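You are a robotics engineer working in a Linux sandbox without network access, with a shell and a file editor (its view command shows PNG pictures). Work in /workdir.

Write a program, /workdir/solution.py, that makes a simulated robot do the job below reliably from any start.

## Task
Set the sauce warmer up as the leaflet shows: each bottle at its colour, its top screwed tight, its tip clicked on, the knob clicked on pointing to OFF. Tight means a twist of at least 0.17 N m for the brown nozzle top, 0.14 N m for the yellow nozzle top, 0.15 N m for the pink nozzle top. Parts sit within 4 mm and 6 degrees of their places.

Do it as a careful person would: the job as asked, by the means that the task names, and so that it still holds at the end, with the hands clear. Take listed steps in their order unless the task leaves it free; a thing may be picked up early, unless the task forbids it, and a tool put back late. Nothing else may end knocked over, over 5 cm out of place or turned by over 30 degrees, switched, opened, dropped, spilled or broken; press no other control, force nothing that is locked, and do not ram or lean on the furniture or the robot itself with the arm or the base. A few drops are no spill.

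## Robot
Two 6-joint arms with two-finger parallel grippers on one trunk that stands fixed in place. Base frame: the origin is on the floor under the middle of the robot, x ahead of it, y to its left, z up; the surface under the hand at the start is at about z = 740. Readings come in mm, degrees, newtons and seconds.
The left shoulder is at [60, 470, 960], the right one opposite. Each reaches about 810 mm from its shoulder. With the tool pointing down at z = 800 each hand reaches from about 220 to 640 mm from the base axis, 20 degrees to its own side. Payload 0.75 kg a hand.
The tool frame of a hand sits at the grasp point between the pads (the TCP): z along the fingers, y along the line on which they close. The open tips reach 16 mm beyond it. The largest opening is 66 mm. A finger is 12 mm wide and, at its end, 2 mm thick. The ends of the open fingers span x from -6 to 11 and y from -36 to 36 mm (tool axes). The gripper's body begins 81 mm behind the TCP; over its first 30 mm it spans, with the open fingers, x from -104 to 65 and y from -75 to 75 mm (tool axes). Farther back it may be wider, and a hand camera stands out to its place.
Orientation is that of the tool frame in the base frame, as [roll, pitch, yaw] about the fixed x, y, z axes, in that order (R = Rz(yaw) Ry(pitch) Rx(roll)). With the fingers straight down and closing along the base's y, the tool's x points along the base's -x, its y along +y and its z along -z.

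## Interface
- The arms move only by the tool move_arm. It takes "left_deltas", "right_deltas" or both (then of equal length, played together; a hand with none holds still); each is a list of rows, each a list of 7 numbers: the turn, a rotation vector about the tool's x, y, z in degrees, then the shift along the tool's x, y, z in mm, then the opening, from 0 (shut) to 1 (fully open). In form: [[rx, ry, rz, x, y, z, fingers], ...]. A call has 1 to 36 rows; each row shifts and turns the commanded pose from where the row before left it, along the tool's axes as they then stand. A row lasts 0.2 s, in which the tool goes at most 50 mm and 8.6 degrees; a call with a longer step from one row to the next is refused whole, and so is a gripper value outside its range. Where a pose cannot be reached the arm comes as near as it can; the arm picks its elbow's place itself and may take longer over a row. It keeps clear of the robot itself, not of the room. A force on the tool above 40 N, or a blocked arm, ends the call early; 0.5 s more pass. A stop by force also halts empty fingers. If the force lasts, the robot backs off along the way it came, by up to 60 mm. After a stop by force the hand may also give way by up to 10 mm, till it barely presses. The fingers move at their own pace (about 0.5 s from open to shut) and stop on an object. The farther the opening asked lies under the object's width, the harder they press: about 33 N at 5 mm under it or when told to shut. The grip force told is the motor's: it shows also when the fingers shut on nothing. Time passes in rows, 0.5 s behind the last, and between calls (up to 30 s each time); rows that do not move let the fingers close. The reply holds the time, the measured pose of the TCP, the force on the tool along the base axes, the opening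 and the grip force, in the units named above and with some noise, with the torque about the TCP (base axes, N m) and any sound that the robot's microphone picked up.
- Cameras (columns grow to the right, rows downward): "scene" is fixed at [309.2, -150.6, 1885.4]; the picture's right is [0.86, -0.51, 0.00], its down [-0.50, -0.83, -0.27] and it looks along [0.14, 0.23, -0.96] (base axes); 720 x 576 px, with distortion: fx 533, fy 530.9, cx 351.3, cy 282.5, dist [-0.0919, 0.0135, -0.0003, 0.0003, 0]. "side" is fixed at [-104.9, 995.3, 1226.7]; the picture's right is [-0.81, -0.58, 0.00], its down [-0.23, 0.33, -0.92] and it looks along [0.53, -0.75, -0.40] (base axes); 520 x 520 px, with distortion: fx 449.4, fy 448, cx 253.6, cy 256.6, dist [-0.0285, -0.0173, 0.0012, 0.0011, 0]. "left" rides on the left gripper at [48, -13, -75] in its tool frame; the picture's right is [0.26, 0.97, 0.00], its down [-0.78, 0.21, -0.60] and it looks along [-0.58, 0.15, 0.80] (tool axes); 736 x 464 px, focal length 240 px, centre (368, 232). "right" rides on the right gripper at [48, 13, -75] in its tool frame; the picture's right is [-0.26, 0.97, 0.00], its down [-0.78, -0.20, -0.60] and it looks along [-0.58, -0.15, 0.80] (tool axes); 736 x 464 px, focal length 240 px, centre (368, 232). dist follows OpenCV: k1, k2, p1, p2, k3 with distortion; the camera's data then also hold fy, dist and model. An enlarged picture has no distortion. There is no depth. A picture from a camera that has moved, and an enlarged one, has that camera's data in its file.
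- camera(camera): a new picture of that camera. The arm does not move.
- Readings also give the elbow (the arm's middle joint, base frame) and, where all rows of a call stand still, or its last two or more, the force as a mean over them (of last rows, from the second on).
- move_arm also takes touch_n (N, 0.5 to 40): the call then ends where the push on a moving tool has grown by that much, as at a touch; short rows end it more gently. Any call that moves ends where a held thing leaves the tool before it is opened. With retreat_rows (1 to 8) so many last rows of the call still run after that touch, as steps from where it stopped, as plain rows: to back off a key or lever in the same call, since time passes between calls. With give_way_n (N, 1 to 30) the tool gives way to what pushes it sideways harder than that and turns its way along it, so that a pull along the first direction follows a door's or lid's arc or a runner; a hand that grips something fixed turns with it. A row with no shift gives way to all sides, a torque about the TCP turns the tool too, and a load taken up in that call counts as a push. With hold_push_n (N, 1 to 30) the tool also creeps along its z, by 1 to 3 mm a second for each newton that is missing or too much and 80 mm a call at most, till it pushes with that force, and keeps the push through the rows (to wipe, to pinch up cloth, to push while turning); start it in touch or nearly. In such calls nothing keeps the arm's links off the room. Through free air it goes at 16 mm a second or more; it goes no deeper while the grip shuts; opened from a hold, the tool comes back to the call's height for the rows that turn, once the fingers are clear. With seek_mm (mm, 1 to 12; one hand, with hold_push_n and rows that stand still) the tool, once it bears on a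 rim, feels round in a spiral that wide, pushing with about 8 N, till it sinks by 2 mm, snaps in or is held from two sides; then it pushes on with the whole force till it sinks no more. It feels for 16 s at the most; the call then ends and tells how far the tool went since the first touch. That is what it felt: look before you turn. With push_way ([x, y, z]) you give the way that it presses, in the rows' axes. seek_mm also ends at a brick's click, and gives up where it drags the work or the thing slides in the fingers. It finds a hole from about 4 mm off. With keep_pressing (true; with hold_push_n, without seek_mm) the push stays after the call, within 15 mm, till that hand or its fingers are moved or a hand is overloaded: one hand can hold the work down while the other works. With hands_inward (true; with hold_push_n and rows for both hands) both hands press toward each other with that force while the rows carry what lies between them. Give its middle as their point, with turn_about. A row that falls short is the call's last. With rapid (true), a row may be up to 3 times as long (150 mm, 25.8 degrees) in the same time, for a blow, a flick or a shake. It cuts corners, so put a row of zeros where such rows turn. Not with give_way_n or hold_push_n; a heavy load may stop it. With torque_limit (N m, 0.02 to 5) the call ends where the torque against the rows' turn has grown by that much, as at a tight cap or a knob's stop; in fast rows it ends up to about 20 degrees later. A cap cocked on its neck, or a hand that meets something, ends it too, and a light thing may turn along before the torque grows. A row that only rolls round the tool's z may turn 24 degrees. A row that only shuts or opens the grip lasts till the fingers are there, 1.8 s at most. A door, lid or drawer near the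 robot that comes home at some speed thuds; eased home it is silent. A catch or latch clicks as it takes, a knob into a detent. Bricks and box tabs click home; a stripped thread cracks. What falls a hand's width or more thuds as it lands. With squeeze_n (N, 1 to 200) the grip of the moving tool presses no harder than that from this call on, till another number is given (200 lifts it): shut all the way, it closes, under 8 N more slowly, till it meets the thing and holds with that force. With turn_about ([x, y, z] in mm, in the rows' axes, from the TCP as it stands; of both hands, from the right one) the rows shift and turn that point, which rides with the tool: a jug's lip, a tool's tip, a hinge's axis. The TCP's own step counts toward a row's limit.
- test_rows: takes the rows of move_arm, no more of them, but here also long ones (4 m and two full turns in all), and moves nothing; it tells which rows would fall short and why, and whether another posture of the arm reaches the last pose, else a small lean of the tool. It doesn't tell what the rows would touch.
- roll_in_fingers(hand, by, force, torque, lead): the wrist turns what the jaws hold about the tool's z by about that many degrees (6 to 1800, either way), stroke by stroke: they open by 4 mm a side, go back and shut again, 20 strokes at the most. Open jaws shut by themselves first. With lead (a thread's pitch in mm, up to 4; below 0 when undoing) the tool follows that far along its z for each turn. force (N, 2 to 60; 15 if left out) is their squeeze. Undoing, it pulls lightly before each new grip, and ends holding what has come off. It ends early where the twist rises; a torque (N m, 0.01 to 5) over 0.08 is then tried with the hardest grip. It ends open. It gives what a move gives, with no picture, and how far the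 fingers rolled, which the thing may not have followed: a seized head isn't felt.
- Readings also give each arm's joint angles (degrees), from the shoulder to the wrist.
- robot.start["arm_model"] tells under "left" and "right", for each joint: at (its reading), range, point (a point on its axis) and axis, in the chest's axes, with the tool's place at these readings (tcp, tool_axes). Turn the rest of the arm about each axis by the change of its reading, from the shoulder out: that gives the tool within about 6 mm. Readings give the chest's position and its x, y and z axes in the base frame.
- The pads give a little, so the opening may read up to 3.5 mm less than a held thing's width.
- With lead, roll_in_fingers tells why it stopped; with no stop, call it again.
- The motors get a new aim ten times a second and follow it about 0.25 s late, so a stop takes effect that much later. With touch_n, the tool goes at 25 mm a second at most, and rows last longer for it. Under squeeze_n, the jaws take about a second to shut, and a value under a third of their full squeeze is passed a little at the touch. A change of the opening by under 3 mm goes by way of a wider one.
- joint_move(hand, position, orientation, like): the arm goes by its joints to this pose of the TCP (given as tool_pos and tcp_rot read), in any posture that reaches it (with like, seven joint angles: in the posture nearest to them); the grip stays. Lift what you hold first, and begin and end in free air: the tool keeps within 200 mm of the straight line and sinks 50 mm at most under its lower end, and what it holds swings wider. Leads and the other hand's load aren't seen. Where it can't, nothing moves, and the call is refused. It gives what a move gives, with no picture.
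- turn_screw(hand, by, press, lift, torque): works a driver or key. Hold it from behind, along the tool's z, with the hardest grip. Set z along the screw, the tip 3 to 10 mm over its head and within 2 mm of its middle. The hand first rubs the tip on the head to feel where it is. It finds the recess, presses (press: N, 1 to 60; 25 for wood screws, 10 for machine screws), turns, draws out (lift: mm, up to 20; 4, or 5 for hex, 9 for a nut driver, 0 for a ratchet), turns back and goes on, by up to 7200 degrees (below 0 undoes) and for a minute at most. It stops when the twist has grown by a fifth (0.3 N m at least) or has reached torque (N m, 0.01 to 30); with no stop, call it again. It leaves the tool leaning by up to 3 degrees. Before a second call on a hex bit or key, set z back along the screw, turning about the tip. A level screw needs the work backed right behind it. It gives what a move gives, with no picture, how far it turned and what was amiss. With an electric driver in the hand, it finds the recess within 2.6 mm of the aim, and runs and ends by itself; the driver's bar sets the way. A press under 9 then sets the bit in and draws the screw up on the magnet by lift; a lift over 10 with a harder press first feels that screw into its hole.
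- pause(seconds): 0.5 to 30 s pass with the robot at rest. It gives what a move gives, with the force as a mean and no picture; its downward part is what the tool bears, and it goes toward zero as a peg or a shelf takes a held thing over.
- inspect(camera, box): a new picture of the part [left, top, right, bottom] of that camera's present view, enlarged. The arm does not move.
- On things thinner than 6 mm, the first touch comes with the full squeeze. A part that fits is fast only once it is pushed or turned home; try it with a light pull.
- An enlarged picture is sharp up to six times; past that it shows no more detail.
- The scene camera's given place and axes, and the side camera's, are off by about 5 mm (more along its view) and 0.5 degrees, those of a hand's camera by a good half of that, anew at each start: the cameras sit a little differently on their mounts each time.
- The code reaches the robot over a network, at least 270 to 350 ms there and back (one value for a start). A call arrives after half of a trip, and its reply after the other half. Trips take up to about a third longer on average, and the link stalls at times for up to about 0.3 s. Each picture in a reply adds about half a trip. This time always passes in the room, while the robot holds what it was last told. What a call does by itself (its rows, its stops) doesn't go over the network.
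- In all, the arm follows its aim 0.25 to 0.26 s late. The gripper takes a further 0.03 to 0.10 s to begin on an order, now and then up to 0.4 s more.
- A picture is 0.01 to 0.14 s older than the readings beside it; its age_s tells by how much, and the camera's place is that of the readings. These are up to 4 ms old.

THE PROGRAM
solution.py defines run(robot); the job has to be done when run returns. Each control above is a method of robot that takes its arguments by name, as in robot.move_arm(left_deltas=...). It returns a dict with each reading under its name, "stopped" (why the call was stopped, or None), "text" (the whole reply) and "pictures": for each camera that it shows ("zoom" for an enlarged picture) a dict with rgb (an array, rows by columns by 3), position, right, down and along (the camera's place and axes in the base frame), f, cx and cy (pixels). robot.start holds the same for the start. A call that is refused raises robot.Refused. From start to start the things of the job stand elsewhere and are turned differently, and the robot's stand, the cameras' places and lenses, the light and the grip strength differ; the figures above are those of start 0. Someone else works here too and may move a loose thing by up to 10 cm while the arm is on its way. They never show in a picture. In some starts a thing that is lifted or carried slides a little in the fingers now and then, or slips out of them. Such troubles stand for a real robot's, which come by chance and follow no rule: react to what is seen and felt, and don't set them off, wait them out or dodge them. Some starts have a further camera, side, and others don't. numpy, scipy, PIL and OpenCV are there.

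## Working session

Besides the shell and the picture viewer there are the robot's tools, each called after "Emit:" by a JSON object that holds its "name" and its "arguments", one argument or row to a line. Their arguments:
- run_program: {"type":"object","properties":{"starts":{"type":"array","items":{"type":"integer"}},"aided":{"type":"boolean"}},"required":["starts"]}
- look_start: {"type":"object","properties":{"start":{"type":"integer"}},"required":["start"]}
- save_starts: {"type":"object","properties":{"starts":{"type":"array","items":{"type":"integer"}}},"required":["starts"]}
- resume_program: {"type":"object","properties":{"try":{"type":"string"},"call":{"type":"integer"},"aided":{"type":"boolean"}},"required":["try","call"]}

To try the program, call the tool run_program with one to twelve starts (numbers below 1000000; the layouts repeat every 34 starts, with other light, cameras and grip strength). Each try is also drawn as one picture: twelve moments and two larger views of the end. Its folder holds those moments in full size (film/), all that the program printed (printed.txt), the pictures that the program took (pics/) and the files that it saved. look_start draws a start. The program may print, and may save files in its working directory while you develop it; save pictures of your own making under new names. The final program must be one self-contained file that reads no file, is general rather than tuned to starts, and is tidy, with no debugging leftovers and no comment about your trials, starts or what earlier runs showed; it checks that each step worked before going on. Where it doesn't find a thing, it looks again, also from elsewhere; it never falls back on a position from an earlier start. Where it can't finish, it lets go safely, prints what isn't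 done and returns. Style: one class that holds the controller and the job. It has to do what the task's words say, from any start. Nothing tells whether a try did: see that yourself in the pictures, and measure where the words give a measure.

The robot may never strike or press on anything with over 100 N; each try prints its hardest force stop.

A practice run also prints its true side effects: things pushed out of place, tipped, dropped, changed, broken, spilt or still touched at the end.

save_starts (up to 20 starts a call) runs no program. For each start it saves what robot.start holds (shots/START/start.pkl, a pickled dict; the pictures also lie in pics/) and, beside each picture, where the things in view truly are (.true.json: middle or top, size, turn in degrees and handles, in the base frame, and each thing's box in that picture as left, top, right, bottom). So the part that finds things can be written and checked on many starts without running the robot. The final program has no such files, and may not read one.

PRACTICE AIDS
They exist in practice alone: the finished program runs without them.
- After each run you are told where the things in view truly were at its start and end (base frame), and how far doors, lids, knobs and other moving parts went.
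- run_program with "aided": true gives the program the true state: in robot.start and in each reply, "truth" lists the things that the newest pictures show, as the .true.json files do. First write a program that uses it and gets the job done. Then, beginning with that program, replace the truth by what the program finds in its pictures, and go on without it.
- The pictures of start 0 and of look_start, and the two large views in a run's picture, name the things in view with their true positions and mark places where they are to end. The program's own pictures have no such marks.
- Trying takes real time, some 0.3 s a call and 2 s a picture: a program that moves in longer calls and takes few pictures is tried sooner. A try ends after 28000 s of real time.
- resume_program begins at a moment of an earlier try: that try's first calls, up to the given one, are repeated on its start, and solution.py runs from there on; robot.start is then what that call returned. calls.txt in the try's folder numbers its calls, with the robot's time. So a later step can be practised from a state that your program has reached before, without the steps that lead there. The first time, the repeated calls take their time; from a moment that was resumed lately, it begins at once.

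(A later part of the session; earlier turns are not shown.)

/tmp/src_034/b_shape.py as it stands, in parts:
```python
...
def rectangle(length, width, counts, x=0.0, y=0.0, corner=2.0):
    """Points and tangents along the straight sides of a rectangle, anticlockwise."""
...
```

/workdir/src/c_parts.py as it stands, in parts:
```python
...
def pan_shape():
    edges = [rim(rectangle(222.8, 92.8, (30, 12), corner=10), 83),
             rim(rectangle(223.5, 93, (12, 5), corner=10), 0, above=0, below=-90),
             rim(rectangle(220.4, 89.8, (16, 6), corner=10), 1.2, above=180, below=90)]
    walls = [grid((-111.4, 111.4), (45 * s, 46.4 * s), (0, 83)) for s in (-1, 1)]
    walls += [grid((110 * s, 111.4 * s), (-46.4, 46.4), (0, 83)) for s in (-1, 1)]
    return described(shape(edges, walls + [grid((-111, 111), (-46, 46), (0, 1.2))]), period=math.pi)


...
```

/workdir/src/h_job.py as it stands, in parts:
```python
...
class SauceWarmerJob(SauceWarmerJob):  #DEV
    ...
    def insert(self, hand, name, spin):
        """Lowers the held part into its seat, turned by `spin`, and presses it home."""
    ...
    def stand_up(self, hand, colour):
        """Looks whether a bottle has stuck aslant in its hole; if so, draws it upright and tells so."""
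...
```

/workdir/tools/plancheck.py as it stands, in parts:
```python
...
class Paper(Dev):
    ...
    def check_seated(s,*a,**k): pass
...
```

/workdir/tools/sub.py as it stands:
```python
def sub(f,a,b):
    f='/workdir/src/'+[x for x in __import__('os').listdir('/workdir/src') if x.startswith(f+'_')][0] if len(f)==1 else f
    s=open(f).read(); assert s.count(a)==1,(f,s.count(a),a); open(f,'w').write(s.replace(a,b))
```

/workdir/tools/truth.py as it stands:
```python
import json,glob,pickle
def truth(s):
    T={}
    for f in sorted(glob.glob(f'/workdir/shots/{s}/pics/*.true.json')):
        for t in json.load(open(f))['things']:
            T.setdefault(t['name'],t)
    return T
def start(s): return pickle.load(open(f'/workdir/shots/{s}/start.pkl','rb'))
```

```bash
cd /workdir && cat src/g_hand.py
```

```text
from f_look import *  #DEV
class SauceWarmerJob(SauceWarmerJob):  #DEV

    # ------------------------------------------------------------------ measuring from close by
    def sight(self, hand, name, near, reach=4.0, lean=0.5, rise=1.5, around=None):
        """Fits a part near a pose, in a close view. Gives how well it fits, and where."""
        body = shape_of(name)
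        if around is None:
            around = apply(near, body.corners + 2 * reach * np.sign(body.corners))
        view = self.look(hand, around)
        eye, blockers = self.eye(view), self.blockers(view, name)
        turn = reach / body.radius if body.period else 1e-3
        spread = np.diag([lean * DEG, lean * DEG, turn, reach, reach, rise])
        yaws = np.arange(4) * 45 * DEG if name == "knob" else [0]
        fit = max((fit_part(view, name, inv(eye) @ near @ pose(rotation=rot_z(yaw)), spread, blockers)
                   for yaw in yaws), key=lambda f: f.support)
        self.shown(view, name, fit, inv(eye) @ near, spread, blockers)  #DEV
        T = eye @ (pointing(view, fit.pose) if name == "knob" else fit.pose)
        self.trace("measure", name, fit.support, fit.share, T, (T - near)[:3, 3], "OTHER COLOUR" * int(other_colour(view, name, fit.pose)))  #DEV
        return fit.support * (fit.share > 0.08 and not other_colour(view, name, fit.pose)), T

    def measure(self, hand, name, *spread, around=None):
        """The pose of a part near where it is thought to be, or None if it isn't there."""
        support, T = self.sight(hand, name, self.where[name], *spread, around=around)
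        return T if support > 0.42 else None

    def measure_held(self, hand):
        """Finds anew how the part lies in the fingers, where it can only slide and swivel. Tells
        whether it was seen there."""
        name, grip = self.held[hand]
        body = shape_of(name)
        view = self.look(hand, apply(self.tool(hand) @ grip, body.corners + 8 * np.sign(body.corners)))
        moves = np.array([step_to(grip, nudged(np.eye(4), step, PADS) @ grip, body.middle) * 1e3
                          for step in np.eye(6) / 1e3]).T
        fit = None
        for slide in (1.5, 7.0):
            spread = moves * [1.5 * DEG, slide * DEG, (3 if name == "knob" else 0.5) * DEG, slide, 0.5, slide]
            other = fit_part(view, name, inv(self.mount(hand)) @ grip, spread, self.own_fingers(view))
            fit = other if not fit or other.support > fit.support + 0.12 else fit
            if fit.support > 0.72:
                break
        self.shown(view, name + " held", fit, inv(self.mount(hand)) @ grip, spread, self.own_fingers(view))  #DEV
        change = inv(grip) @ self.mount(hand) @ fit.pose  #DEV
        self.trace("held", name, fit.support, fit.share, apply(self.mount(hand) @ fit.pose @ inv(grip), PADS) - PADS, grip[:3, :3] @ rotvec(change[:3, :3]) / DEG, self.opening(hand))  #DEV
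        if fit.support > 0.4:
            self.held[hand] = (name, self.mount(hand) @ fit.pose)
        return fit.support > 0.4

    def check_held(self, hand):
        if not self.measure_held(hand):
            raise RuntimeError(f"the {self.held[hand][0]} isn't seen in the {hand} hand")

    def spot(self, name, views, area, last, least):
        """Notes where the views show a part, if they do so with more than the least score."""
        self.keep(name, views, area, last)  #DEV
        score, T = self.search(name, views, area)
        if name != "housing" and (last is not None or T is not None):
            other, fallen = self.search_fallen(name, views, area, T if last is None else last)
            if other > score + 0.03 and (T is None or np.abs(fallen - T)[:3, 3].max() > 6 or fallen[2, 2] < 0.9):
                score, T = other, fallen
        if score > least:
            self.where[name] = T
            self.fallen.pop(name, None)
        return score > least

    def find(self, name, hand=None):
        """Looks for a part again: round its last place, then everywhere."""
        last = self.fallen.get(name, self.where.get(name))
        if last is not None:
            middle = np.r_[apply(last, shape_of(name).middle)[:2], TABLE]
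            hand = hand or nearest_hand(middle)
            self.jaws[hand], views = FULL_OPENING, []
            for swing in (-70, 0, 70):
                lowest = 1020 if name in self.fallen or shape_of(name).bound > 40 else 900
                self.travel(hand, self.vantage(hand, middle, 190, swing * DEG, lowest, 50))
                views.append(self.look(hand))
            if self.spot(name, views, [(v - 130, v + 130) for v in middle[:2]], last, 0.36):
                return
        for shift in ((0, 0, 0), (-45, 0, -25)):
            views = self.tour("right", shift) + self.tour("left", shift)
            self.travel("left", PARK["left"])
            if self.spot(name, views + [self.look("scene")], TABLE_AREA, last, 0.27):
                return
        raise RuntimeError(f"the {name} is nowhere to be seen")

    # ------------------------------------------------------------------ choosing grips
    def stance_cost(self, hand, T, opening, ignore, where=None, depth=0.0):
        """How awkward a pose of the tool is, which may lie at some depth in a seat: over CRAMPED
        where it has hardly room, infinite where it has none or is out of reach."""
        q, above = self.reach(hand, T, 20), self.reach(hand, shifted(T, max(depth + 6, 18) * UP), 12)
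        if q is None or above is None:
            return np.inf
        balls = self.arm_balls(hand, q, opening)
        thick = balls[balls[:, 3] > 9]
        gap = min(self.clearance(balls, ignore, where), np.min(thick[:, 2] - thick[:, 3]) - TABLE)
        if gap < -1.5 or np.min(balls[:, 2] - balls[:, 3]) < TABLE - 1.5:
            return np.inf
        bends = (np.array([q[2], above[2]]) - UPPER_BEND) / DEG
        stretch = max(0, 42 - bends[0]) / 12 + bool(depth) * max(0, 34 - bends[1]) / 3
        return ((12 / gap if gap > 2 else CRAMPED + 12 - 3 * gap) + stretch + 15 * abs(T[2, 1])
                + (q[5] / 2) ** 2 + (q[3] / 1.5) ** 2)

    def stances(self, name, T, where=None, depth=0.0):
        """For a part at a pose: a function that gives what each spin of a hand's grip costs."""
        @functools.cache
        def costs(hand, number):
            grip = GRIPS[kind_of(name)][number]
            return np.array([self.stance_cost(hand, T @ P, grip.opening, gripped_with(name), where, depth)
                             for P in grip.poses])
        costs.pose = T
        return costs

    def seat(self, name, where=None):
        """Where a part belongs, upright under the mouth of what holds it."""
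        _, at, depth = SEATS[kind_of(name)]
        holder = (where or self.where)[holder_of(name)]
        hole = HOLE_PITCH * self.holes[colour_of(name)] if kind_of(name) == "bottle" else 0
        return pose(apply(holder, np.add(at, (hole, 0, depth))) - depth * UP, rot_z(yaw_of(holder)))

    def outlook(self, name):
        """The poses of all things when it is this part's turn, and of those still loose as well."""
        where = dict(self.where)
        if self.home is not None:
            where["aside housing"], where["housing"] = where["housing"], self.home
        for other in PARTS[:PARTS.index(name)]:
            if other not in self.fitted:
                if other in where:
                    where["loose " + other] = where[other]
                where[other] = self.seat(other, where)
        return where

    def seat_stances(self, name, where=None):
        return self.stances(name, self.seat(name, where), where, SEATS[kind_of(name)][2])

    def effort(self, name, where=None):
        """How hard it is to take a part from where it stands."""
        stances = self.stances(name, self.where[name], where)
        return self.plan(name, stances, stances).cost

    @staticmethod
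    def plan(name, start, goal, hands=HANDS):
        """The best hand and grip to take a part from one pose to another (both given by stances)."""
        period = shape_of(name).period
        best = SimpleNamespace(cost=np.inf, final=False)
        for (number, grip), hand in itertools.product(enumerate(GRIPS[kind_of(name)]), hands):
            if grip.cost + start(hand, number).min() >= best.cost:
                continue
            costs = grip.cost + np.add.outer(start(hand, number), goal(hand, number))
            if period:
                costs[np.abs(wrap(np.subtract.outer(grip.spins, grip.spins), period)) > 0.01] = np.inf
            i, j = np.unravel_index(costs.argmin(), costs.shape)
            if costs[i, j] < best.cost:
                best = SimpleNamespace(cost=costs[i, j], hand=hand, grip=grip, take=grip.poses[i],
                                       goal=goal.pose @ grip.poses[j] @ inv(grip.poses[i]), final=False)
        return best

    def free_spots(self, name, hands, count=5, avoid=None):
        """Poses on the table with room for a part and the hand round it, handy for these hands."""
        body = shape_of(name)
        spots = grid(np.arange(250 + body.radius, 600, 20), np.arange(-400, 660, 20), (TABLE,))
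        far = np.max([np.abs(np.linalg.norm((spots - SHOULDER[hand])[:, :2], axis=1) - 400)
                      for hand in hands], axis=0)
        spots, far = spots[far < 260], far[far < 260]
        where, radii = self.outlook(name), (body.radius + 10, 40, 60)
        room = np.array([self.clearance(np.c_[spot + np.outer((10, 50, 110), UP), radii], (name,), where)
                         for spot in spots])
        costs = np.where(room > 4, np.maximum(far, 125) - 2 * np.minimum(room, 35), np.inf)
        if avoid is not None:
            costs[np.linalg.norm(spots - avoid, axis=1) < 200] = np.inf
        found = []
        while len(found) < count and costs.min() < np.inf:
            found.append(pose(spots[costs.argmin()]))
            costs[np.linalg.norm(spots - found[-1][:3, 3], axis=1) < 50] = np.inf
        return found

    def plan_relay(self, name, start, goal, avoid=None):
        """The best way to a free spot from which the part can go on to its goal."""
        period = shape_of(name).period
        best = SimpleNamespace(cost=np.inf, final=False)
        takers, givers = ([hand for hand in HANDS if self.plan(name, end, end, [hand]).cost < np.inf]
                          for end in (start, goal))
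        for first, second in itertools.product(takers, givers):
            for spot, yaw in itertools.product(self.free_spots(name, (first, second), 3, avoid),
                                               np.arange(0, period or 0.1, 30 * DEG)):
                between = self.stances(name, spot @ pose(rotation=rot_z(yaw)), self.outlook(name))
                plan = self.plan(name, start, between, [first])
                if plan.cost < best.cost:
                    plan.cost += self.plan(name, between, goal, [second]).cost
                    best = min(best, plan, key=lambda p: p.cost)
        return best

    # ------------------------------------------------------------------ taking and setting down
    def hover(self, hand, name, T):
        """The tool's pose T, lifted clear of a part."""
        return self.raised(hand, T, apply(self.where[name], shape_of(name).corners)[:, 2].max() + 48)

    def grasp(self, name, plan):
        """Grips a part as planned. Gives False, with empty fingers, if it stands elsewhere."""
        hand, body = plan.hand, shape_of(name)
        self.jaws[hand] = FULL_OPENING
        self.travel(hand, self.hover(hand, name, self.where[name] @ plan.take))
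        before, seen = self.where[name], self.measure(hand, name)
        if seen is None:
            self.missed.append((name, before[:3, 3]))
            self.find(name, hand)
            return False
        self.where[name] = pose(seen[:3, 3], before[:3, :3] @ rot_z(yaw_of(inv(before) @ seen)))
        T = self.where[name] @ plan.take
        if (abs(yaw_of(inv(before) @ seen)) > 20 * DEG
                or self.stance_cost(hand, T, plan.grip.opening, gripped_with(name)) > plan.cost + 20):
            return False
        self.jaws[hand] = plan.grip.opening
        above = shifted(T, self.where[name][:3, 2] * (25, 25, 0)) if name == "pan" else T
        above = self.raised(hand, above, max(T[2, 3] + 18, seen[2, 3] + min(body.height, 26) + 10))
        self.glide(hand, above)
        self.settle(hand, above, 2.0, 5.0)
        self.glide(hand, T, 6, learn=0.5)
        self.settle(hand, T, 1.3, 2.0, 3)
        self.set_jaws(hand, 0)
        self.trace("shut", self.opening(hand), self.reading[hand + "_gripper_force"], (self.tool(hand) - T)[:3, 3])  #DEV
        self.held[hand] = (name, pose((inv(self.tool(hand)) @ T)[:3, 3] * (1, 0, 1)) @ inv(plan.take))
        del self.where[name]
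        if abs(self.opening(hand) + 1 - plan.grip.width) > 4:
            self.let_go(hand, plan.grip.opening)
            return False
        return True

    def pick(self, name, plan):
        if not self.grasp(name, plan):
            return False
        T = self.tool(plan.hand)
        self.glide(plan.hand, self.raised(plan.hand, T, T[2, 3] + 20), 6)
        if self.measure_held(plan.hand):
            return True
        self.glide(plan.hand, T, 4)
        self.let_go(plan.hand, plan.grip.opening)
        self.find(name, plan.hand)
        return False

    def let_go(self, hand, opening):
        """Opens the fingers and lifts them clear."""
        name, grip = self.held.pop(hand)
        T = self.tool(hand)
        self.where[name] = T @ grip
        self.set_jaws(hand, opening)
        self.glide(hand, self.raised(hand, T, T[2, 3] + 18), 6, rest=0)
        self.glide(hand, self.hover(hand, name, T))
        self.jaws[hand] = FULL_OPENING

    def set_down(self, hand, spot, opening):
        """Stands the held part on the table."""
        name = self.held[hand][0]
        self.travel(hand, shifted(spot, 22 * UP) @ inv(self.held[hand][1]), 30)
        self.measure_held(hand)
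        T = spot @ inv(self.held[hand][1])
        self.glide(hand, shifted(T, 8 * UP), 5)
        self.settle(hand, shifted(T, 8 * UP), 3, 4)
        self.glide(hand, shifted(T, -3 * UP), 3)
        self.trace("set down", (self.tool(hand) - T)[:3, 3])  #DEV
        self.relax(hand)
        self.let_go(hand, opening)
        self.where[name] = pose([*self.where[name][:2, 3], TABLE], spot[:3, :3])

    def put_aside(self, hand):
        """Stands the held part on the free spot that its present grip suits best."""
        name, grip = self.held[hand]
        opening = min(self.opening(hand) + 20, FULL_OPENING)
        spots = [spot @ pose(rotation=rot_z(k * 15 * DEG))
                 for spot in self.free_spots(name, [hand]) for k in range(24)]
        costs = [self.stance_cost(hand, spot @ inv(grip), opening, (name,)) for spot in spots]
        if min(costs, default=np.inf) == np.inf:
            raise RuntimeError(f"there is no room to put the {name} down")
        self.set_down(hand, spots[np.argmin(costs)], opening)

    # ------------------------------------------------------------------ getting at the parts
    def loose(self):
        return [name for name in PARTS if name in self.where and name not in self.fitted]

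    def standing(self):
        """The poses of the things that aren't loose parts."""
        return {name: T for name, T in self.where.items() if name not in self.loose()}

    def move_aside(self, name, avoid=None):
        """Takes a loose part to a free spot, well away from the point `avoid`."""
        for _ in range(4):
            start = self.stances(name, self.where[name])
            plan = self.plan_relay(name, start, self.seat_stances(name, self.outlook(name)), avoid)
            self.trace("aside", name, plan.cost, *([plan.hand, plan.take, plan.goal] if plan.cost < np.inf else []))  #DEV
            if plan.cost > CRAMPED:
                break
            if self.pick(name, plan):
                self.set_down(plan.hand, plan.goal, plan.grip.opening)
                return True
        return False

    def make_room(self, name):
        """Moves aside the loose parts that keep the hands from this one, the nearest first."""
        for _ in range(4):
            free = self.stances(name, self.where[name], self.standing())
            plan = self.plan(name, free, free)
            if self.effort(name) <= plan.cost + 8:
                return
            q = inverse(plan.hand, self.where[name] @ plan.take)
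            balls = self.arm_balls(plan.hand, q, plan.grip.opening)
            gaps = sorted((self.clearance(balls, where={other: self.where[other]}), other)
                          for other in self.loose() if other != name)
            if not any(self.move_aside(other, self.where[name][:3, 3]) for gap, other in gaps if gap < 40):
                return

    def plan_slide(self, trapped):
        """The nearest pose of the warmer that lets a hand at these parts, and what is in its way."""
        best = (np.inf, None, [])
        for shift in sorted(grid(np.arange(-60, 31, 15), np.arange(-120, 31, 10), (0,)), key=np.linalg.norm):
            T = self.where["housing"] @ pose(shift)
            in_way = [name for name in self.loose() if shape_of(name).radius < 30 and distance(
                SHAPES["housing"], apply(inv(T) @ self.where[name], shape_of(name).edges[:, :3])).min() < 8]
            cost = np.linalg.norm(shift) + 50 * len(in_way)
            skin = np.c_[apply(T, level(rectangle(312, 132, (30, 14)), 8)), np.zeros(88)]
            if (cost < best[0] and self.clearance(skin, ["housing"] + in_way) > 7
                    and all(self.effort(name, {**self.standing(), "housing": T}) < 8.5 for name in trapped)):
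                cost += sum(50 * (self.effort(name, {**self.where, "housing": T}) > 12) for name in trapped)
                best = min(best, (cost, T, in_way), key=lambda option: option[0])
        return best[1:]

    def drag(self, hand, T, lift):
        """Draws the held housing until the tool is at T. The joints give, so the aim goes as far
        beyond T as the tool falls short; pushing outward bears down, which more lift makes up for."""
        aim, beyond = self.tool(hand), T
        lift += 4.5 + 5 * unit((T - aim)[:2, 3]) @ unit(T[:2, 3] - SHOULDER[hand][:2])
        for stage in range(5):
            path = self.straight(hand, aim, beyond, int(np.linalg.norm((beyond - aim)[:3, 3]) / 3) + 1)
            path = [q for q in path if q is not None]
            push = -lift * np.minimum(stage + np.arange(len(path)) / 6, 1)
            if not path or self.follow(hand, path, push=push, since=inverse(hand, aim)):
                return
            miss = (T - self.tool(hand))[:3, 3] * (1, 1, 0)
            self.rep(f"slid {miss}", hand)  #DEV
            if np.linalg.norm(miss) < 4:
                return
            aim, beyond = beyond, shifted(beyond, miss)

    def slide_warmer(self, goal):
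        """Slides the empty housing over the table by its wall; tells whether it got to the goal."""
        corners = SHAPES["housing"].corners
        for lift in (0, -3, 3, -5, 0):
            self.trace("slide", self.where["housing"], goal)  #DEV
            if np.abs(apply(self.where["housing"], corners) - apply(goal, corners)).max() < 15:
                return True
            plan = self.plan("housing", *(self.stances("housing", T) for T in (self.where["housing"], goal)))
            if plan.cost < np.inf and self.grasp("housing", plan):
                self.drag(plan.hand, goal @ plan.take, lift)
                self.relax(plan.hand)
                self.let_go(plan.hand, plan.grip.opening)
                self.find_warmer()
        return False

    def trapped(self):
        """The parts that the empty warmer keeps the hands from."""
        return [name for name in self.loose() if not self.fitted and self.where[name][2, 2] > 0.99
                and self.effort(name, self.standing()) > 12 > self.effort(name, {name: None})]

    def clear_ahead(self):
        """Moves aside the parts that the filled warmer would put out of reach. For those that even
        the empty one does, it is slid aside and back."""
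        for _ in range(3):
            goal, in_way = self.plan_slide(self.trapped()) if self.trapped() else (None, [])
            if goal is not None:
                for name in in_way:
                    self.move_aside(name, apply(goal, (60, 0, 0)))
                self.home = self.where["housing"] if self.home is None else self.home
                if not self.slide_warmer(goal):
                    raise RuntimeError("the warmer doesn't slide aside")
            for name in self.loose():
                where = {other: T for other, T in self.outlook(name).items()
                         if not other.startswith("loose") and other not in PARTS[PARTS.index(name):]}
                later = self.effort(name, where)
                if later > 9 and self.effort(name, self.standing()) < later - 3:
                    self.make_room(name)
                    self.move_aside(name)
            if not self.trapped():
                break
        if self.home is not None and not self.slide_warmer(self.home):
            print("Not done: the warmer isn't quite back where it stood.")
        self.home = None

    def fetch(self, name):
        """Takes a part in a grip that serves to fit it, by way of a free spot where that helps."""
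        relayed = False
        for _ in range(8):
            if name not in self.where:
                self.find(name)
            self.make_room(name)
            start, goal = self.stances(name, self.where[name]), self.seat_stances(name)
            plan = self.plan(name, start, goal)
            plan.final = True
            if plan.cost > (30 if relayed else 4.5):
                plan = min(plan, self.plan_relay(name, start, goal), key=lambda p: p.cost - 2 * p.final)
            self.trace("plan", name, plan.cost, *([plan.hand, plan.final, plan.take, plan.goal] if plan.cost < np.inf else []))  #DEV
            if plan.cost == np.inf:
                self.fallen[name] = self.where.pop(name)
                raise RuntimeError(f"no hand can get at the {name} or its place")
            if self.pick(name, plan):
                if plan.final:
                    return plan
                self.set_down(plan.hand, plan.goal, plan.grip.opening)
                relayed = True
        raise RuntimeError(f"the {name} could not be picked up")
```

```bash
cd /workdir && cat src/h_job.py
```

```text
from g_hand import *  #DEV
class SauceWarmerJob(SauceWarmerJob):  #DEV

    # ------------------------------------------------------------------ putting a part in its place
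    def find_warmer(self):
        """Measures the housing with a free hand; what is fitted in it has moved along with it."""
        hand = nearest_hand(self.where["housing"][:3, 3])
        for swing, least in ((-40, 0.6), (30, 0.56), (-10, 0.5), (-40, 0.3)):
            before = self.where["housing"]
            self.jaws[hand] = FULL_OPENING
            self.travel(hand, self.vantage(hand, apply(before, WELL), 170, swing * DEG))
            support, seen = self.sight(hand, "housing", before, 3.0, 0.4, 1.2)
            if support > least:
                self.where["housing"] = seen
            else:
                self.find("housing", hand)
            if np.abs(apply(self.where["housing"], SHAFT) - apply(before, SHAFT)).max() > 3:
                for name in self.fitted:
                    self.where[name] = self.where["housing"] @ inv(before) @ self.where[name]
            if support > least:
                return hand
        raise RuntimeError("the warmer can't be made out")

    def look_at_seat(self, hand, name):
        """Measures again what the held part goes into, as far as the hand's camera sees it."""
        holder, depth = holder_of(name), SEATS[kind_of(name)][2]
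        around = apply(self.seat(name), grid((-70, 70), (-70, 70), (depth,))) if name == "knob" else None
        seen = self.measure(hand, holder, 2.5, 0.4, 1.0, around=around)
        if seen is not None:
            self.where[holder] = seen
        elif not self.retrying:
            raise RuntimeError(f"the {holder} isn't where it was")

    def lower(self, hand, q, shifts, **options):
        """Shifts the held part from where joint angles q put it: down by the shoulder alone and
        sideways by the light joints, so that the others' friction doesn't lead it astray."""
        T, axes, points = forward(hand, q, True)
        J = np.cross(axes, (T @ self.held[hand][1])[:3, 3] - points).T
        turns = np.c_[np.linalg.pinv(J * [1, 1, 0, 1, 1, 0])[:, :2], np.eye(6)[1] / J[2, 1]]
        return self.follow(hand, q + np.array(shifts) @ turns.T, **options)

    def enter(self, hand, mouth):
        """Sets the held part into a mouth at this height, circling on the rim until it sinks."""
        feet = shape_of(self.held[hand][0]).corners * [1, 1, 0]

        def height():
            return apply(self.tool(hand) @ self.held[hand][1], feet)[:, 2].max()

        q, start = self.joints(hand), height()
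        self.ways[hand][:] = 0
        stopped = self.lower(hand, q, np.outer(np.arange(1, 6) / 5, (mouth - 7 - start) * UP))
        for circles in (*SPIRAL, None):
            self.measure_held(hand)
            self.rep(f"sunk {mouth - height():.1f} off {((self.tool(hand) @ self.held[hand][1]) - self.seat(self.held[hand][0]))[:2, 3]}", hand)  #DEV
            if mouth - height() > 3.8 or "snap" in self.heard:
                return True
            if stopped or circles is None:
                return False
            stopped = self.lower(hand, q, circles + (height() - 6 - start) * UP, rest=0)

    def press_home(self, hand, name, goal):
        """Takes a part that has entered its seat all the way down; tells whether it got there."""
        placed = self.tool(hand) @ self.held[hand][1]
        q, left = self.joints(hand), placed[2, 3] - goal[2, 3]
        if kind_of(name) in ("tip", "knob"):
            for push in (3, 8, 13, 18):
                if "snap" in self.heard or self.lower(hand, q, [-left * UP] * 2, push=(push - 2.5, push)):
                    break
                self.rep(f"click {push} {((self.tool(hand) @ self.held[hand][1]) - goal)[:3, 3]}", hand)  #DEV
            return "snap" in self.heard
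        if left > 10:
            T = pose([*placed[:2, 3], goal[2, 3] - 4], goal[:3, :3])
            self.glide(hand, T @ inv(self.held[hand][1]), 5)
        else:
            self.lower(hand, q, [-left * UP], push=4)
        self.rep(f"home {((self.tool(hand) @ self.held[hand][1]) - goal)[:3, 3]}", hand)  #DEV
        return (self.tool(hand) @ self.held[hand][1])[2, 3] < goal[2, 3] + 8

    def has_caught(self, hand, name):
        """Whether a top, lifted a little, brings its bottle along: then it had entered after all."""
        bottle = holder_of(name)
        hanging = pose((self.tool(hand) @ self.held[hand][1])[:3, 3] - SEATS["top"][1])
        return self.sight(hand, bottle, hanging, 2.5)[0] > self.sight(hand, bottle, self.where[bottle], 2.5)[0]

    def insert(self, hand, name, spin):
        """Lowers the held part into its seat, turned by `spin`, and presses it home."""
        kind = kind_of(name)
        depth = SEATS[kind][2]
        for offset in TRIALS:
            self.check_held(hand)
            if name not in ("pan", "plate"):
                self.look_at_seat(hand, name)
            goal = self.seat(name) @ spin
            above = shifted(goal, offset + (depth + 4) * UP) @ inv(self.held[hand][1])
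            self.glide(hand, above, 5, learn=0.5)
            self.settle(hand, above, 0.7, 2.5)
            self.heard = ""
            if self.enter(hand, goal[2, 3] + depth) and self.press_home(hand, name, goal):
                return
            self.relax(hand)
            self.glide(hand, shifted(self.tool(hand), 20 * UP), 4)
            if kind == "top" and self.has_caught(hand, name):
                self.glide(hand, goal @ inv(self.held[hand][1]), 3)
                return
            self.glide(hand, self.raised(hand, above, above[2, 3] + LOOK_GAP[kind]))
        raise RuntimeError(f"the {name} doesn't go in")

    def sits(self, hand, name, goal, swings=(None, -50, 40)):
        """Looks, from several sides if need be, whether a part sits at its goal; notes where it is."""
        body = shape_of(name)
        top, proud = body.height * UP, min(0.56 * SEATS[kind_of(name)][2], 8)
        self.where[name] = goal
        self.set_jaws(hand, FULL_OPENING)
        for swing in swings:
            if swing is not None:
                self.travel(hand, self.vantage(hand, apply(goal, top), 60, swing * DEG))
            support, seen = self.sight(hand, name, goal, 2.5, 1.5, 2.0)
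            if support > SURE:
                off = apply(seen, body.corners) - apply(goal, body.corners)
                self.trace("seated", name, off.mean(0), off[:, 2].max(), yaw_of(inv(goal) @ seen) / DEG)  #DEV
                if (np.linalg.norm(off.mean(0)[:2]) < 7 and off[:, 2].max() < proud
                        and abs(yaw_of(inv(goal) @ seen)) < 5 * DEG):
                    shift = np.clip(apply(seen, top) - apply(goal, top), (-7, -7, -1), (7, 7, 1))
                    self.where[name] = pose(goal[:3, 3] + shift, rot_z(yaw_of(seen)))
                    return True
        return False

    def stand_up(self, hand, colour):
        """Looks whether a bottle has stuck aslant in its hole; if so, draws it upright and tells so."""
        stack = [name for name in PARTS if name in self.fitted and colour_of(name) == colour]
        heights = {part: (self.where[part] - self.where[stack[0]])[2, 3] * UP for part in stack}
        name = stack[:2][-1]
        crown = shape_of(name).height * UP
        self.jaws[hand] = FULL_OPENING
        self.travel(hand, self.vantage(hand, apply(self.seat(stack[0]), heights[name] + crown), 70))
        plate = self.measure(hand, "plate", 2.5, 0.4, 1.0)
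        upright = self.seat(stack[0], None if plate is None else {"plate": plate})
        goal, support, seen = shifted(upright, heights[name]), 0.0, None
        for lean in LEANS:
            if support < 0.65:
                near = nudged(upright, np.r_[lean, 0, 0, 0], 80 * UP) @ pose(heights[name])
                support, seen = max((support, seen), self.sight(hand, name, near, 5, 2, 2),
                                    key=lambda pair: pair[0])
        self.trace("lean", name, (apply(seen, crown) - apply(goal, crown))[:2] if support else "")  #DEV
        if support < SURE or np.linalg.norm((apply(seen, crown) - apply(goal, crown))[:2]) < 6:
            return False
        for part in stack:
            self.where[part] = seen @ pose(heights[part] - heights[name])
        plan = self.plan(name, self.stances(name, seen), self.stances(name, goal, {name: goal}))
        if plan.cost < np.inf and self.grasp(name, plan):
            T = shifted(goal, 2 * UP) @ plan.take
            self.glide(plan.hand, T, 3)
            self.settle(plan.hand, T, 1.3, 2.0, 3)
            self.relax(plan.hand)
            self.let_go(plan.hand, plan.grip.opening)
        for part in stack:
            self.where[part] = shifted(upright, heights[part])
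        return True

    def check_seated(self, hand, name, **options):
        """Where a part doesn't sit right, notes how it lies so that it is fitted anew. A top that
        lies on its neck may stay, since screwing draws it straight."""
        for _ in range(3):
            goal = self.seat(name)
            if self.sits(hand, name, goal, **options):
                return
            if colour_of(name) not in COLOURS or not self.stand_up(hand, colour_of(name)):
                break
        self.where[name] = shifted(goal, min(SEATS[kind_of(name)][2], 12) / 2 * UP)
        support, seen = self.sight(hand, name, self.where[name], 6, 5, 5)
        if support > SURE and name in self.turned:
            self.where[name] = goal
            return
        self.fitted.remove(name)
        self.turned.pop(name, None)
        self.where[name] = seen
        if support < SURE:
            self.fallen[name] = self.where.pop(name)
        raise RuntimeError(f"the {name} doesn't sit in its place")

    def stays(self, name, T):
        """Whether a bottle or top at this pose is so near its place that it mustn't be lifted off."""
        off = apply(T, shape_of(name).middle) - apply(self.seat(name), shape_of(name).middle)
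        return kind_of(name) in ("bottle", "top") and np.linalg.norm(off) < 13

    def place(self, name):
        """Fetches a part and puts it in its place."""
        kind, hand = kind_of(name), nearest_hand(self.seat(name)[:3, 3])
        if name not in self.where:
            self.find(name)
        if not self.stays(name, self.where[name]):
            plan = self.fetch(name)
            hand, T = plan.hand, plan.goal @ inv(self.held[plan.hand][1])
            self.travel(hand, self.raised(hand, T, T[2, 3] + SEATS[kind][2] + LOOK_GAP[kind]), 30)
            self.insert(hand, name, inv(self.seat(name)) @ plan.goal)
        self.fitted.append(name)
        if kind == "top":
            self.turned[name] = 0.0
        if hand in self.held:
            self.relax(hand)
            self.let_go(hand, self.opening(hand) + 15)
        self.check_seated(hand, name)

    # ------------------------------------------------------------------ screwing
    def plan_stroke(self, name, angles, hands=HANDS):
        """A clockwise stroke on a top, through as many of the angles and with as little tilt as may
        be: its hand and that hand's poses in the top's frame."""
        best = SimpleNamespace(worth=0)
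        for grip, hand in itertools.product(GRIPS["top"], hands):
            out = self.where[name][:3, 3] - SHOULDER[hand]
            headings = math.atan2(out[1], out[0]) - yaw_of(self.where[name]) - angles
            poses = [pose(rotation=rot_z(heading)) @ grip.poses[0] @ pose(PADS * (1, 0, 0))
                     for heading in headings]
            clear = [self.stance_cost(hand, self.where[name] @ P, grip.opening, gripped_with(name))
                     < CRAMPED and self.reach(hand, self.where[name] @ P, 25) is not None for P in poses]
            for good, run in itertools.groupby(zip(clear, poses), lambda pair: pair[0]):
                run = [P for _, P in run]
                worth = good * (len(run) - 3) / (1 + 2 * grip.cost)
                if worth > best.worth:
                    best = SimpleNamespace(worth=worth, hand=hand, poses=run, step=angles[1] - angles[0],
                                           short=angles is SHORT_STROKE, slip=0.15 + grip.cost / 15)
        if not best.worth:
            raise RuntimeError(f"no hand can turn the {name}")
        return best

    def turn(self, name, stroke, push, twist):
        """One stroke on a top, pressing it down, until a twist is met. Tells why it stopped."""
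        def sunk(rows):
            shares = np.minimum((self.turned[name] + stroke.step * np.array([0, rows])) / THREAD_TURN, 1)
            return shifted(self.where[name], THREAD_DEPTH * (shares[0] - shares[1]) * UP)

        hand, poses = stroke.hand, stroke.poses
        self.glide(hand, self.where[name] @ poses[0], 9, learn=0.5)
        self.settle(hand, self.where[name] @ poses[0], 1.3, 1.5, 3)
        self.set_jaws(hand, 0)
        if abs(self.opening(hand) + 1 - GRIPS["top"][0].width) > 3:
            raise RuntimeError(f"the fingers missed the {name}")
        path = np.array([inverse(hand, sunk(k) @ P) for k, P in enumerate(poses)])
        path = self.joints(hand) + (path - path[0]) * ([1, 0, 0, 1, 0, 1] if stroke.short else 1)
        self.ways[hand][1:3] = 1
        stopped = self.follow(hand, path[[0] * 8], rest=0, push=push * np.linspace(0.1, 1, 8) ** 0.7)
        self.rep("pressed", hand)  #DEV
        stopped = stopped or self.follow(hand, path[1:], rest=0, push=push, since=path[0],
                                         torque_limit=twist)
        reached = int(np.argmin(np.abs(path[:, 5] - self.joints(hand)[5])))
        self.where[name] = sunk(reached)
        self.turned[name] += reached * stroke.step
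        self.rep(f"turned {self.turned[name] / DEG:.0f} push {push:.0f} {(self.tool(hand) - self.where[name] @ poses[reached])[:3, 3]}", hand)  #DEV
        self.relax(hand)
        self.set_jaws(hand, STROKE_OPENING)
        lifted = shifted(self.where[name], 2 * UP)
        self.follow(hand, [inverse(hand, lifted @ P) for P in poses[reached::-1]])
        self.thread(name)  #DEV
        return stopped or ""

    def screw(self, name):
        """Runs a top down its thread in long strokes. Then tightens it in short ones, pressing hard
        so that its bottle stands firm, until the twist asked for has been met three times."""
        long = self.plan_stroke(name, LONG_STROKE)
        hand, tight = long.hand, TIGHT[colour_of(name)]
        short = self.plan_stroke(name, SHORT_STROKE, [hand])
        self.trace("stroke", hand, len(long.poses), len(short.poses), long.poses[0], short.poses[0])  #DEV
        self.thread(name)  #DEV
        self.jaws[hand] = FULL_OPENING
        self.travel(hand, self.hover(hand, name, self.where[name] @ short.poses[0]))
        self.sits(hand, name, self.where[name], [None])
        self.jaws[hand] = STROKE_OPENING
        self.travel(hand, self.hover(hand, name, self.where[name] @ long.poses[0]))
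        for _ in range(20):
            if self.turned[name] < THREAD_TURN * (1 + long.slip):
                self.turn(name, long, 5.0, tight + 0.08)
        push, met = 13.0, 0
        for attempt in range(14):
            if attempt in (5, 7, 9, 11) and not met:
                self.turn(name, long, 8.0, tight + 0.08)
            stopped = self.turn(name, short, push, tight + np.interp(attempt, (2, 5), (0.08, 0.02)))
            met += "torque" in stopped
            push += 0.5 if "torque" in stopped else -2 if stopped else 1.5
            if met == 3:
                break
        self.glide(hand, self.hover(hand, name, self.tool(hand)), 8)
        if met < 3 or not self.sits(hand, name, shifted(self.seat(name), -THREAD_DEPTH * UP)):
            self.turned[name] = 0.75 * THREAD_TURN
            self.where[name] = shifted(self.seat(name), -0.75 * THREAD_DEPTH * UP)
            raise RuntimeError(f"the {name} doesn't get tight")
        del self.turned[name]

    # ------------------------------------------------------------------ the job
    def undone(self):
        return [name for name in PARTS if name not in self.fitted or name in self.turned]

    def next_part(self):
        """The next part in the leaflet's order; of those in one step, one that is easy to take."""
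        step = [name for name in self.undone() if kind_of(name) == kind_of(self.undone()[0])]
        return next(itertools.chain(self.turned, (name for name in step if name in self.where
                                                  and self.effort(name) < 9), step))

    def assemble(self):
        """Does what is left of the job, and looks over the parts that were clicked on."""
        if not self.holes:
            self.survey()
            self.save("survey")  #DEV
        for name in list(self.fallen):
            self.find(name)
        hand = self.find_warmer()
        for colour in COLOURS:
            if self.retrying and f"{colour} bottle" in self.fitted:
                self.stand_up(hand, colour)
        while self.undone():
            if len(self.fitted) in (0, 2):
                self.clear_ahead()
            name = self.next_part()
            if name not in self.fitted:
                self.place(name)
                self.save(name)  #DEV
            if name in self.turned:
                self.screw(name)
                self.save("tight " + name)  #DEV
            self.retrying = False
        for colour in COLOURS:
            self.stand_up(hand, colour)
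            self.check_seated(hand, f"{colour} tip")
        self.check_seated(hand, "knob", swings=(0, -50, 40))

    def free_hands(self):
        """Ends any push, lifts the hands clear and puts down what they still hold."""
        for hand in HANDS:
            if np.linalg.norm((self.tool(hand) - PARK[hand])[:3, 3]) < 60:
                continue
            self.relax(hand)
            if hand in self.held and not self.measure_held(hand) and self.opening(hand) < 4:
                self.lose(hand)
            name, grip = self.held.get(hand, (None, None))
            T = self.tool(hand)
            if name is None:
                self.set_jaws(hand, self.opening(hand) + 14)
                self.glide(hand, self.raised(hand, T, T[2, 3] + 50), 8)
            elif name in self.fitted + ["housing"] or self.stays(name, T @ grip):
                self.let_go(hand, self.opening(hand) + 18)
            else:
                self.put_aside(hand)

    def work(self):
        """Does the job, beginning again after a mishap until one step has failed several times."""
        mishaps = []
        while mishaps.count(self.undone()) < 4 and len(mishaps) < 14:
            try:
                if self.retrying:
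                    self.free_hands()
                self.assemble()
                break
            except (RuntimeError, self.robot.Refused) as mishap:
                print(f"Trouble: {mishap}.")
                self.failed()  #DEV
                mishaps.append(self.undone())
                self.retrying, self.missed = True, []
        for _ in range(3):
            try:
                self.free_hands()
                for hand in HANDS:
                    self.travel(hand, PARK[hand])
                break
            except (RuntimeError, self.robot.Refused) as mishap:
                print(f"Trouble: {mishap}.")
        for name in self.undone():
            print(f"Not done: the {name} isn't {'tight' if name in self.turned else 'fitted'}.")


def run(robot):
    SauceWarmerJob(robot).work()
```

```bash
cd /workdir && cat tools/devsol.sh tools/spot.py tools/sub.py tools/tr.sh; sed -n 1,200p tools/plancheck.py
```

```text
#!/bin/bash
# devsol.sh [state] : makes solution.py the logging stub
printf "import sys; sys.path.insert(0,'/workdir/tools')\nfrom devjob import *\ndef run(robot): main(robot${1:+,'$1'})\n" > /workdir/solution.py
import sys; sys.path.insert(0,'/workdir/tools')
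from devjob import *
def spotted(f):
    d,name,V,area,last,true=pickle.load(open('/workdir/runs/'+f,'rb'))
    j=Dev.__new__(Dev);vars(j).update(d);j.robot=SimpleNamespace(n=0);views=[]
    for v in V:
        v=SimpleNamespace(**v);v.image=cv2.imdecode(v.png,1).astype(np.float32)/np.float32(j.white[v.camera]);v.layers={};v.free=free_mask(v,j.own_fingers(v));views.append(v)
    return j,name,views,area,last,true
def draw(j,name,views,Ts):
    ims=[]
    for v in views:
        im=np.clip(v.image[...,::-1],0,255).astype(np.uint8).copy()
        for T,c in zip(Ts,((0,255,0),(255,0,0))):
            if T is None: continue
            for p in visible_edges(v,shape_of(name),inv(j.eye(v))@T,[]).pixels: cv2.circle(im,(int(p[0]),int(p[1])),1,c,-1)
        ims.append(im[:,140:600])
    return np.hstack(ims)
if __name__=='__main__':
    out=[]
    for f in sys.argv[1:]:
        j,name,views,area,last,true=spotted(f);t=time.time();j.trace=lambda *a:print(' ',*map(fmt,a))
        print(f,true and (true['centre'],true['yaw'],true['tilt']))
        ok=j.spot(name,views,area,last,.36);print('  ',ok,fmt(apply(j.where[name],shape_of(name).middle)) if ok else '','%.0fs'%(time.time()-t))
        out.append(draw(j,name,views[:3],[j.where.get(name)]))
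    cv2.imwrite('/workdir/view/spot.png',np.vstack(out))
def sub(f,a,b):
    f='/workdir/src/'+[x for x in __import__('os').listdir('/workdir/src') if x.startswith(f+'_')][0] if len(f)==1 else f
    s=open(f).read(); assert s.count(a)==1,(f,s.count(a),a); open(f,'w').write(s.replace(a,b))
#!/bin/bash
# tr.sh RUN from to [exclude-regex]
awk -v a=${2:-0} -v b=${3:-99999} '$1+0>=a && $1+0<=b' /workdir/runs/$1/trace.txt | grep -Ev "${4:-search|settle|NOTE out}" | sed -E 's/^ *([0-9]+) +[0-9.]+ +/\1 /; s/NOTE stopped in row ([0-9]+) \(\w+ hand\): (.{18}).*/STOP \1 \2/; s/ op (\S+) .*/ op \1/' | cut -c1-170
import sys; sys.path.insert(0,'/workdir/tools')
from devjob import *
from truth import truth,start
tl=lambda P:round(math.acos(min(1,-P[2,2]))/DEG)
tag=lambda n:n[0]+kind_of(n)[:2]
class Paper(Dev):
    """the job's planning alone"""
    def trace(s,*a): pass
    def save(s,*a): pass
    def pick(s,n,p): s.out.append('%s%s%s%d/%.0f'%('' if p.final else '>',tag(n)+':' if not p.final else '',p.hand[0],tl(p.take),p.cost));s.cur=n;return True
    def set_down(s,h,spot,o): s.where[s.cur]=spot
    def slide_warmer(s,g): s.out.append('SLIDE%s'%(inv(s.where['housing'])@g)[:2,3].round());s.where['housing']=g;return True
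    def find_warmer(s): return 'left'
    def check_seated(s,*a,**k): pass
    def place(s,n):
        if n in s.where: s.fetch(n)
        else: s.out.append(tag(n)+'?')
        s.where[n]=s.seat(n);s.fitted.append(n)
        if kind_of(n)=='top':
            a,b=(s.plan_stroke(n,x) for x in (LONG_STROKE,SHORT_STROKE));s.out[-1]+='(%s%d,%d;%s%d,%d)'%(a.hand[0],tl(a.poses[0]),(len(a.poses)-1)*8,b.hand[0],tl(b.poses[0]),(len(b.poses)-1)*4) if tl(a.poses[0]) or len(a.poses)<36 else '';s.where[n]=shifted(s.where[n],-6*UP)
def world(s,C=Paper):
    j=C(SimpleNamespace(start=start(s)));j.holes=dict(zip(COLOURS,(-1,0,1)));j.out=[]
    for t in truth(s).values():
        n=TN[t['name']];j.where[n]=pose([*t['centre'][:2],740],rot_z(t['yaw']*DEG if shape_of(n).period else 0))
    return j
if __name__=='__main__':
  for s in map(int,sys.argv[1:]):
    j=world(s);t=time.time()
    try: j.assemble()
    except RuntimeError as e: j.out.append('FAIL '+str(e))
    print(s,*j.out,'%.0fs'%(time.time()-t),flush=True)
```

```bash
cd /workdir && cat tools/devjob.py; ls runs | tail -20; df -h /workdir | tail -1
```

```text
import sys; sys.path.insert(0,'/workdir/tools')
from dev import *
import glob,importlib,os
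M=importlib.import_module(os.path.basename(sorted(glob.glob('/workdir/src/[a-z]_*.py'))[-1])[:-3])
globals().update({k:v for k,v in vars(M).items() if not k.startswith('__') and k!='run'})
np.set_printoptions(precision=1,suppress=True,linewidth=250)
TN={'warmer housing':'housing','water pan':'pan','bottle plate':'plate','thermostat knob':'knob','leaflet':'leaflet'}
for c in COLOURS: TN.update({c+' squeeze bottle':c+' bottle',c+' nozzle top':c+' top',c+' tip cap':c+' tip'})
def fmt(a):
    if isinstance(a,np.ndarray):
        if a.shape==(4,4): return '<%.1f %.1f %.1f y%.1f t%.1f>'%(*a[:3,3],yaw_of(a)/DEG,math.acos(min(1,abs(a[2,2])))/DEG)
        return '['+' '.join('%.*f'%(2 if abs(a).max()<1.5 else 1,x) for x in a.ravel())+']' if a.size else '[]'
    return '%.2f'%a if isinstance(a,(float,np.floating)) else str(a)
class Dev(SauceWarmerJob):
    def trace(s,*a): print('%4d %6.1f'%(getattr(s.robot,'n',0),s.reading['clock']),*map(fmt,a),flush=True,file=open('trace.txt','a') if os.getcwd()!='/workdir' else None)
    def shown(s,view,name,fit,T0=None,spread=None,blockers=()):
        im=np.clip(view.image[...,::-1],0,255).astype(np.uint8).copy()
        im=(255*(im/max(np.percentile(im,99),1)).clip(0,1)**0.7).astype(np.uint8)
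        if hasattr(fit,'seen'):
            for p,w in zip(project(view,apply(fit.pose,fit.seen.points)),fit.weights):
                cv2.circle(im,(int(p[0]*16),int(p[1]*16)),24,(0,int(255*w),int(255*(1-w))),-1,cv2.LINE_AA,4)
        cv2.putText(im,'%.2f %.2f'%(fit.support,fit.share),(4,im.shape[0]-8),0,0.7,(255,255,0),2)
        d='fits' if os.getcwd()!='/workdir' else 'view/fits'
        os.makedirs(d,exist_ok=True);cv2.imwrite('%s/%04d_%s.jpg'%(d,getattr(s.robot,'n',0),name.replace(' ','_')),im)
        v={k:x for k,x in vars(view).items() if k not in('layers','image','free')}
        pickle.dump(dict(view=v,png=cv2.imencode('.png',np.clip(view.image*s.white[view.camera]+.5,0,255).astype(np.uint8))[1],white=s.white[view.camera],name=name,T0=T0,spread=spread,blockers=blockers,pose=fit.pose,support=fit.support,eye=s.eye(view)),open('%s/%04d_%s.pkl'%(d,getattr(s.robot,'n',0),name.replace(' ','_')),'wb'))
    def noted(s,h):
        known=('clock','left_','right_','chest','left joints','right joints','stops so far')
        x=[l[:200] for l in s.reading['text'].split('\n') if not l.startswith(known)]
        if x: s.trace('   NOTE',*x)
    def rep(s,t,h='left'):
        r=s.reading;T=s.tool(h)
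        known=('clock','left_','right_','chest','left joints','right joints')
        s.trace(t,T,'F',np.array(r.get(h+'_mean force',r[h+'_wrist_force'])),'Mz %.3f'%(T[:3,2]@r[h+'_torque']),'op',s.opening(h),r[h+'_gripper_force'])
    def true(s,*names,cam='side'):
        r=s.robot.camera(camera=cam);T={TN.get(t['name'],t['name']):t for t in r.get('truth',[])}
        s.trace('      TRUE',*['%s %s y%s t%s'%(n,T[n]['centre'],T[n]['yaw'],T[n]['tilt']) for n in names if n in T]);return T
    def failed(s):
        import traceback;s.trace('FAILED',' < '.join('%s:%d'%(f.name,f.lineno) for f in traceback.extract_tb(sys.exc_info()[2])[::-1]),sys.exc_info()[1]);s.save('failed%d'%s.robot.n)
    def thread(s,name):
        if 'truth' not in s.robot.r.start: return
        T={TN.get(t['name']):t for t in s.robot.camera(camera='left').get('truth',[])}
        if name in T and holder_of(name) in T:
            a=T[holder_of(name)]['yaw']-T[name]['yaw'];z=vars(s).setdefault('zero',{}).setdefault(name,a)
            s.trace('      THREAD %.0f bottle yaw %.0f'%((a-z+30)%360-30,T[holder_of(name)]['yaw']),T[name]['centre'],T[name]['tilt'])
    def candidate(s,*a): pass
    def keep(s,name,views,area,last):
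        if os.getcwd()=='/workdir': return
        V=[{**{k:x for k,x in vars(v).items() if k not in('layers','image','free')},'png':cv2.imencode('.png',np.clip(v.image*s.white[v.camera]+.5,0,255).astype(np.uint8))[1]} for v in views]
        T=s.true(name,cam=views[-1].camera) if 'truth' in s.robot.r.start else {}
        pickle.dump(({k:v for k,v in vars(s).items() if k not in('robot','views')},name,V,area,last,T.get(name)),open('spot_%04d.pkl'%s.robot.n,'wb'))
    def save(s,tag):
        pickle.dump(({k:v for k,v in vars(s).items() if k not in('robot','views')},s.robot.n,s.robot.start),open(f'state_{tag}.pkl'.replace(' ','_'),'wb'));s.trace('SAVED',tag)
    @classmethod
    def resume(c,robot,path):
        d,n,st=pickle.load(open(path,'rb'));s=c(SimpleNamespace(start=st));vars(s).update(d);s.robot=Log(robot);s.robot.n=n;s.robot.start=st
        s.retrying='failed' in path;print('resumed',path,robot.start.get('clock'),s.reading['clock']);return s
    def compare(s,things):
        out=[]
        for t in things:
            n=TN[t['name']]
            if n not in s.where: out.append(n+' MISSING');continue
            T=s.where[n];b=shape_of(n);d=apply(T,b.middle)-t['centre']
            out.append(n[:2]+n.split()[-1][:3]+'(%.0f,%.0f'%tuple(d[:2])+(',%.0fd'%(wrap(yaw_of(T)-t['yaw']*DEG,b.period)/DEG) if b.period else '')+')')
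        print('ERR',*out)

def main(robot,state=None):
    import traceback
    j=Dev.resume(robot,'/workdir/runs/'+state) if state else Dev(Log(robot));t=time.time()
    try: j.work()
    except Exception as e:
        j.trace('FAILED',traceback.format_exc());print('FAILED',repr(e)[:200])
    print('fitted',len(j.fitted),'real %.0f cpu %.0f'%(time.time()-t,time.process_time()))
029_start103
029_start105
029_start106
029_start108
029_start110
029_start111
029_start112
029_start115
030_start140
030_start145
030_start149
030_start150
031_start108
032_start108
033_start108
034_start151
034_start152
034_start153
034_start155
034_start156
/dev/vda        252G   11G   71G  13% /
```

```bash
cd /workdir && python3 - <<'E'
import sys; sys.path.insert(0,'tools')
from sub import sub
sub('c',"edges = [rim(rectangle(222.8, 92.8, (30, 12), corner=10), 83),","edges = [rim(rectangle(222.8, 92.8, (30, 12), corner=10), 83, below=-89),")
sub('tools/plancheck.py',"    def check_seated(s,*a,**k): pass\n","    def check_seated(s,*a,**k): pass\n    def stand_up(s,*a): pass\n")
E
ls runs/034_start152/spot* runs/034_start156/spot* runs/034_start153/spot* | xargs -n1 | sed 's/runs.//' | tr '\n' ' '; python3 tools/spot.py 034_start152/spot_0062.pkl 034_start156/spot_0063.pkl
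```

```text
034_start152/spot_0062.pkl 034_start152/spot_0071.pkl 034_start152/spot_0080.pkl 034_start152/spot_0089.pkl 034_start152/spot_0098.pkl 034_start152/spot_0107.pkl 034_start152/spot_0369.pkl 034_start152/spot_0411.pkl 034_start152/spot_0421.pkl 034_start152/spot_0473.pkl 034_start153/spot_0393.pkl 034_start153/spot_0416.pkl 034_start153/spot_0439.pkl 034_start156/spot_0063.pkl 034_start156/spot_0100.pkl 034_start156/spot_0122.pkl 034_start156/spot_0131.pkl 034_start156/spot_0221.pkl 034_start156/spot_0260.pkl 034_start152/spot_0062.pkl ([556.0, 472.0, 786.0], -21.0, 89)
  search pan 0.38 <559.3 467.2 740.0 y156.4 t0.0>
  search fallen pan 0.58 <544.8 420.1 794.3 y155.9 t88.4>
   True [561.8 457.9 793.1] 2s
034_start156/spot_0063.pkl ([658.0, 553.0, 828.0], -70.0, 37)
  search pan 0.30 <575.3 397.2 740.0 y86.4 t0.0>
  search fallen pan 0.37 <695.1 561.6 805.0 y134.1 t50.9>
   True [726.6 568.2 831.2] 2s
```

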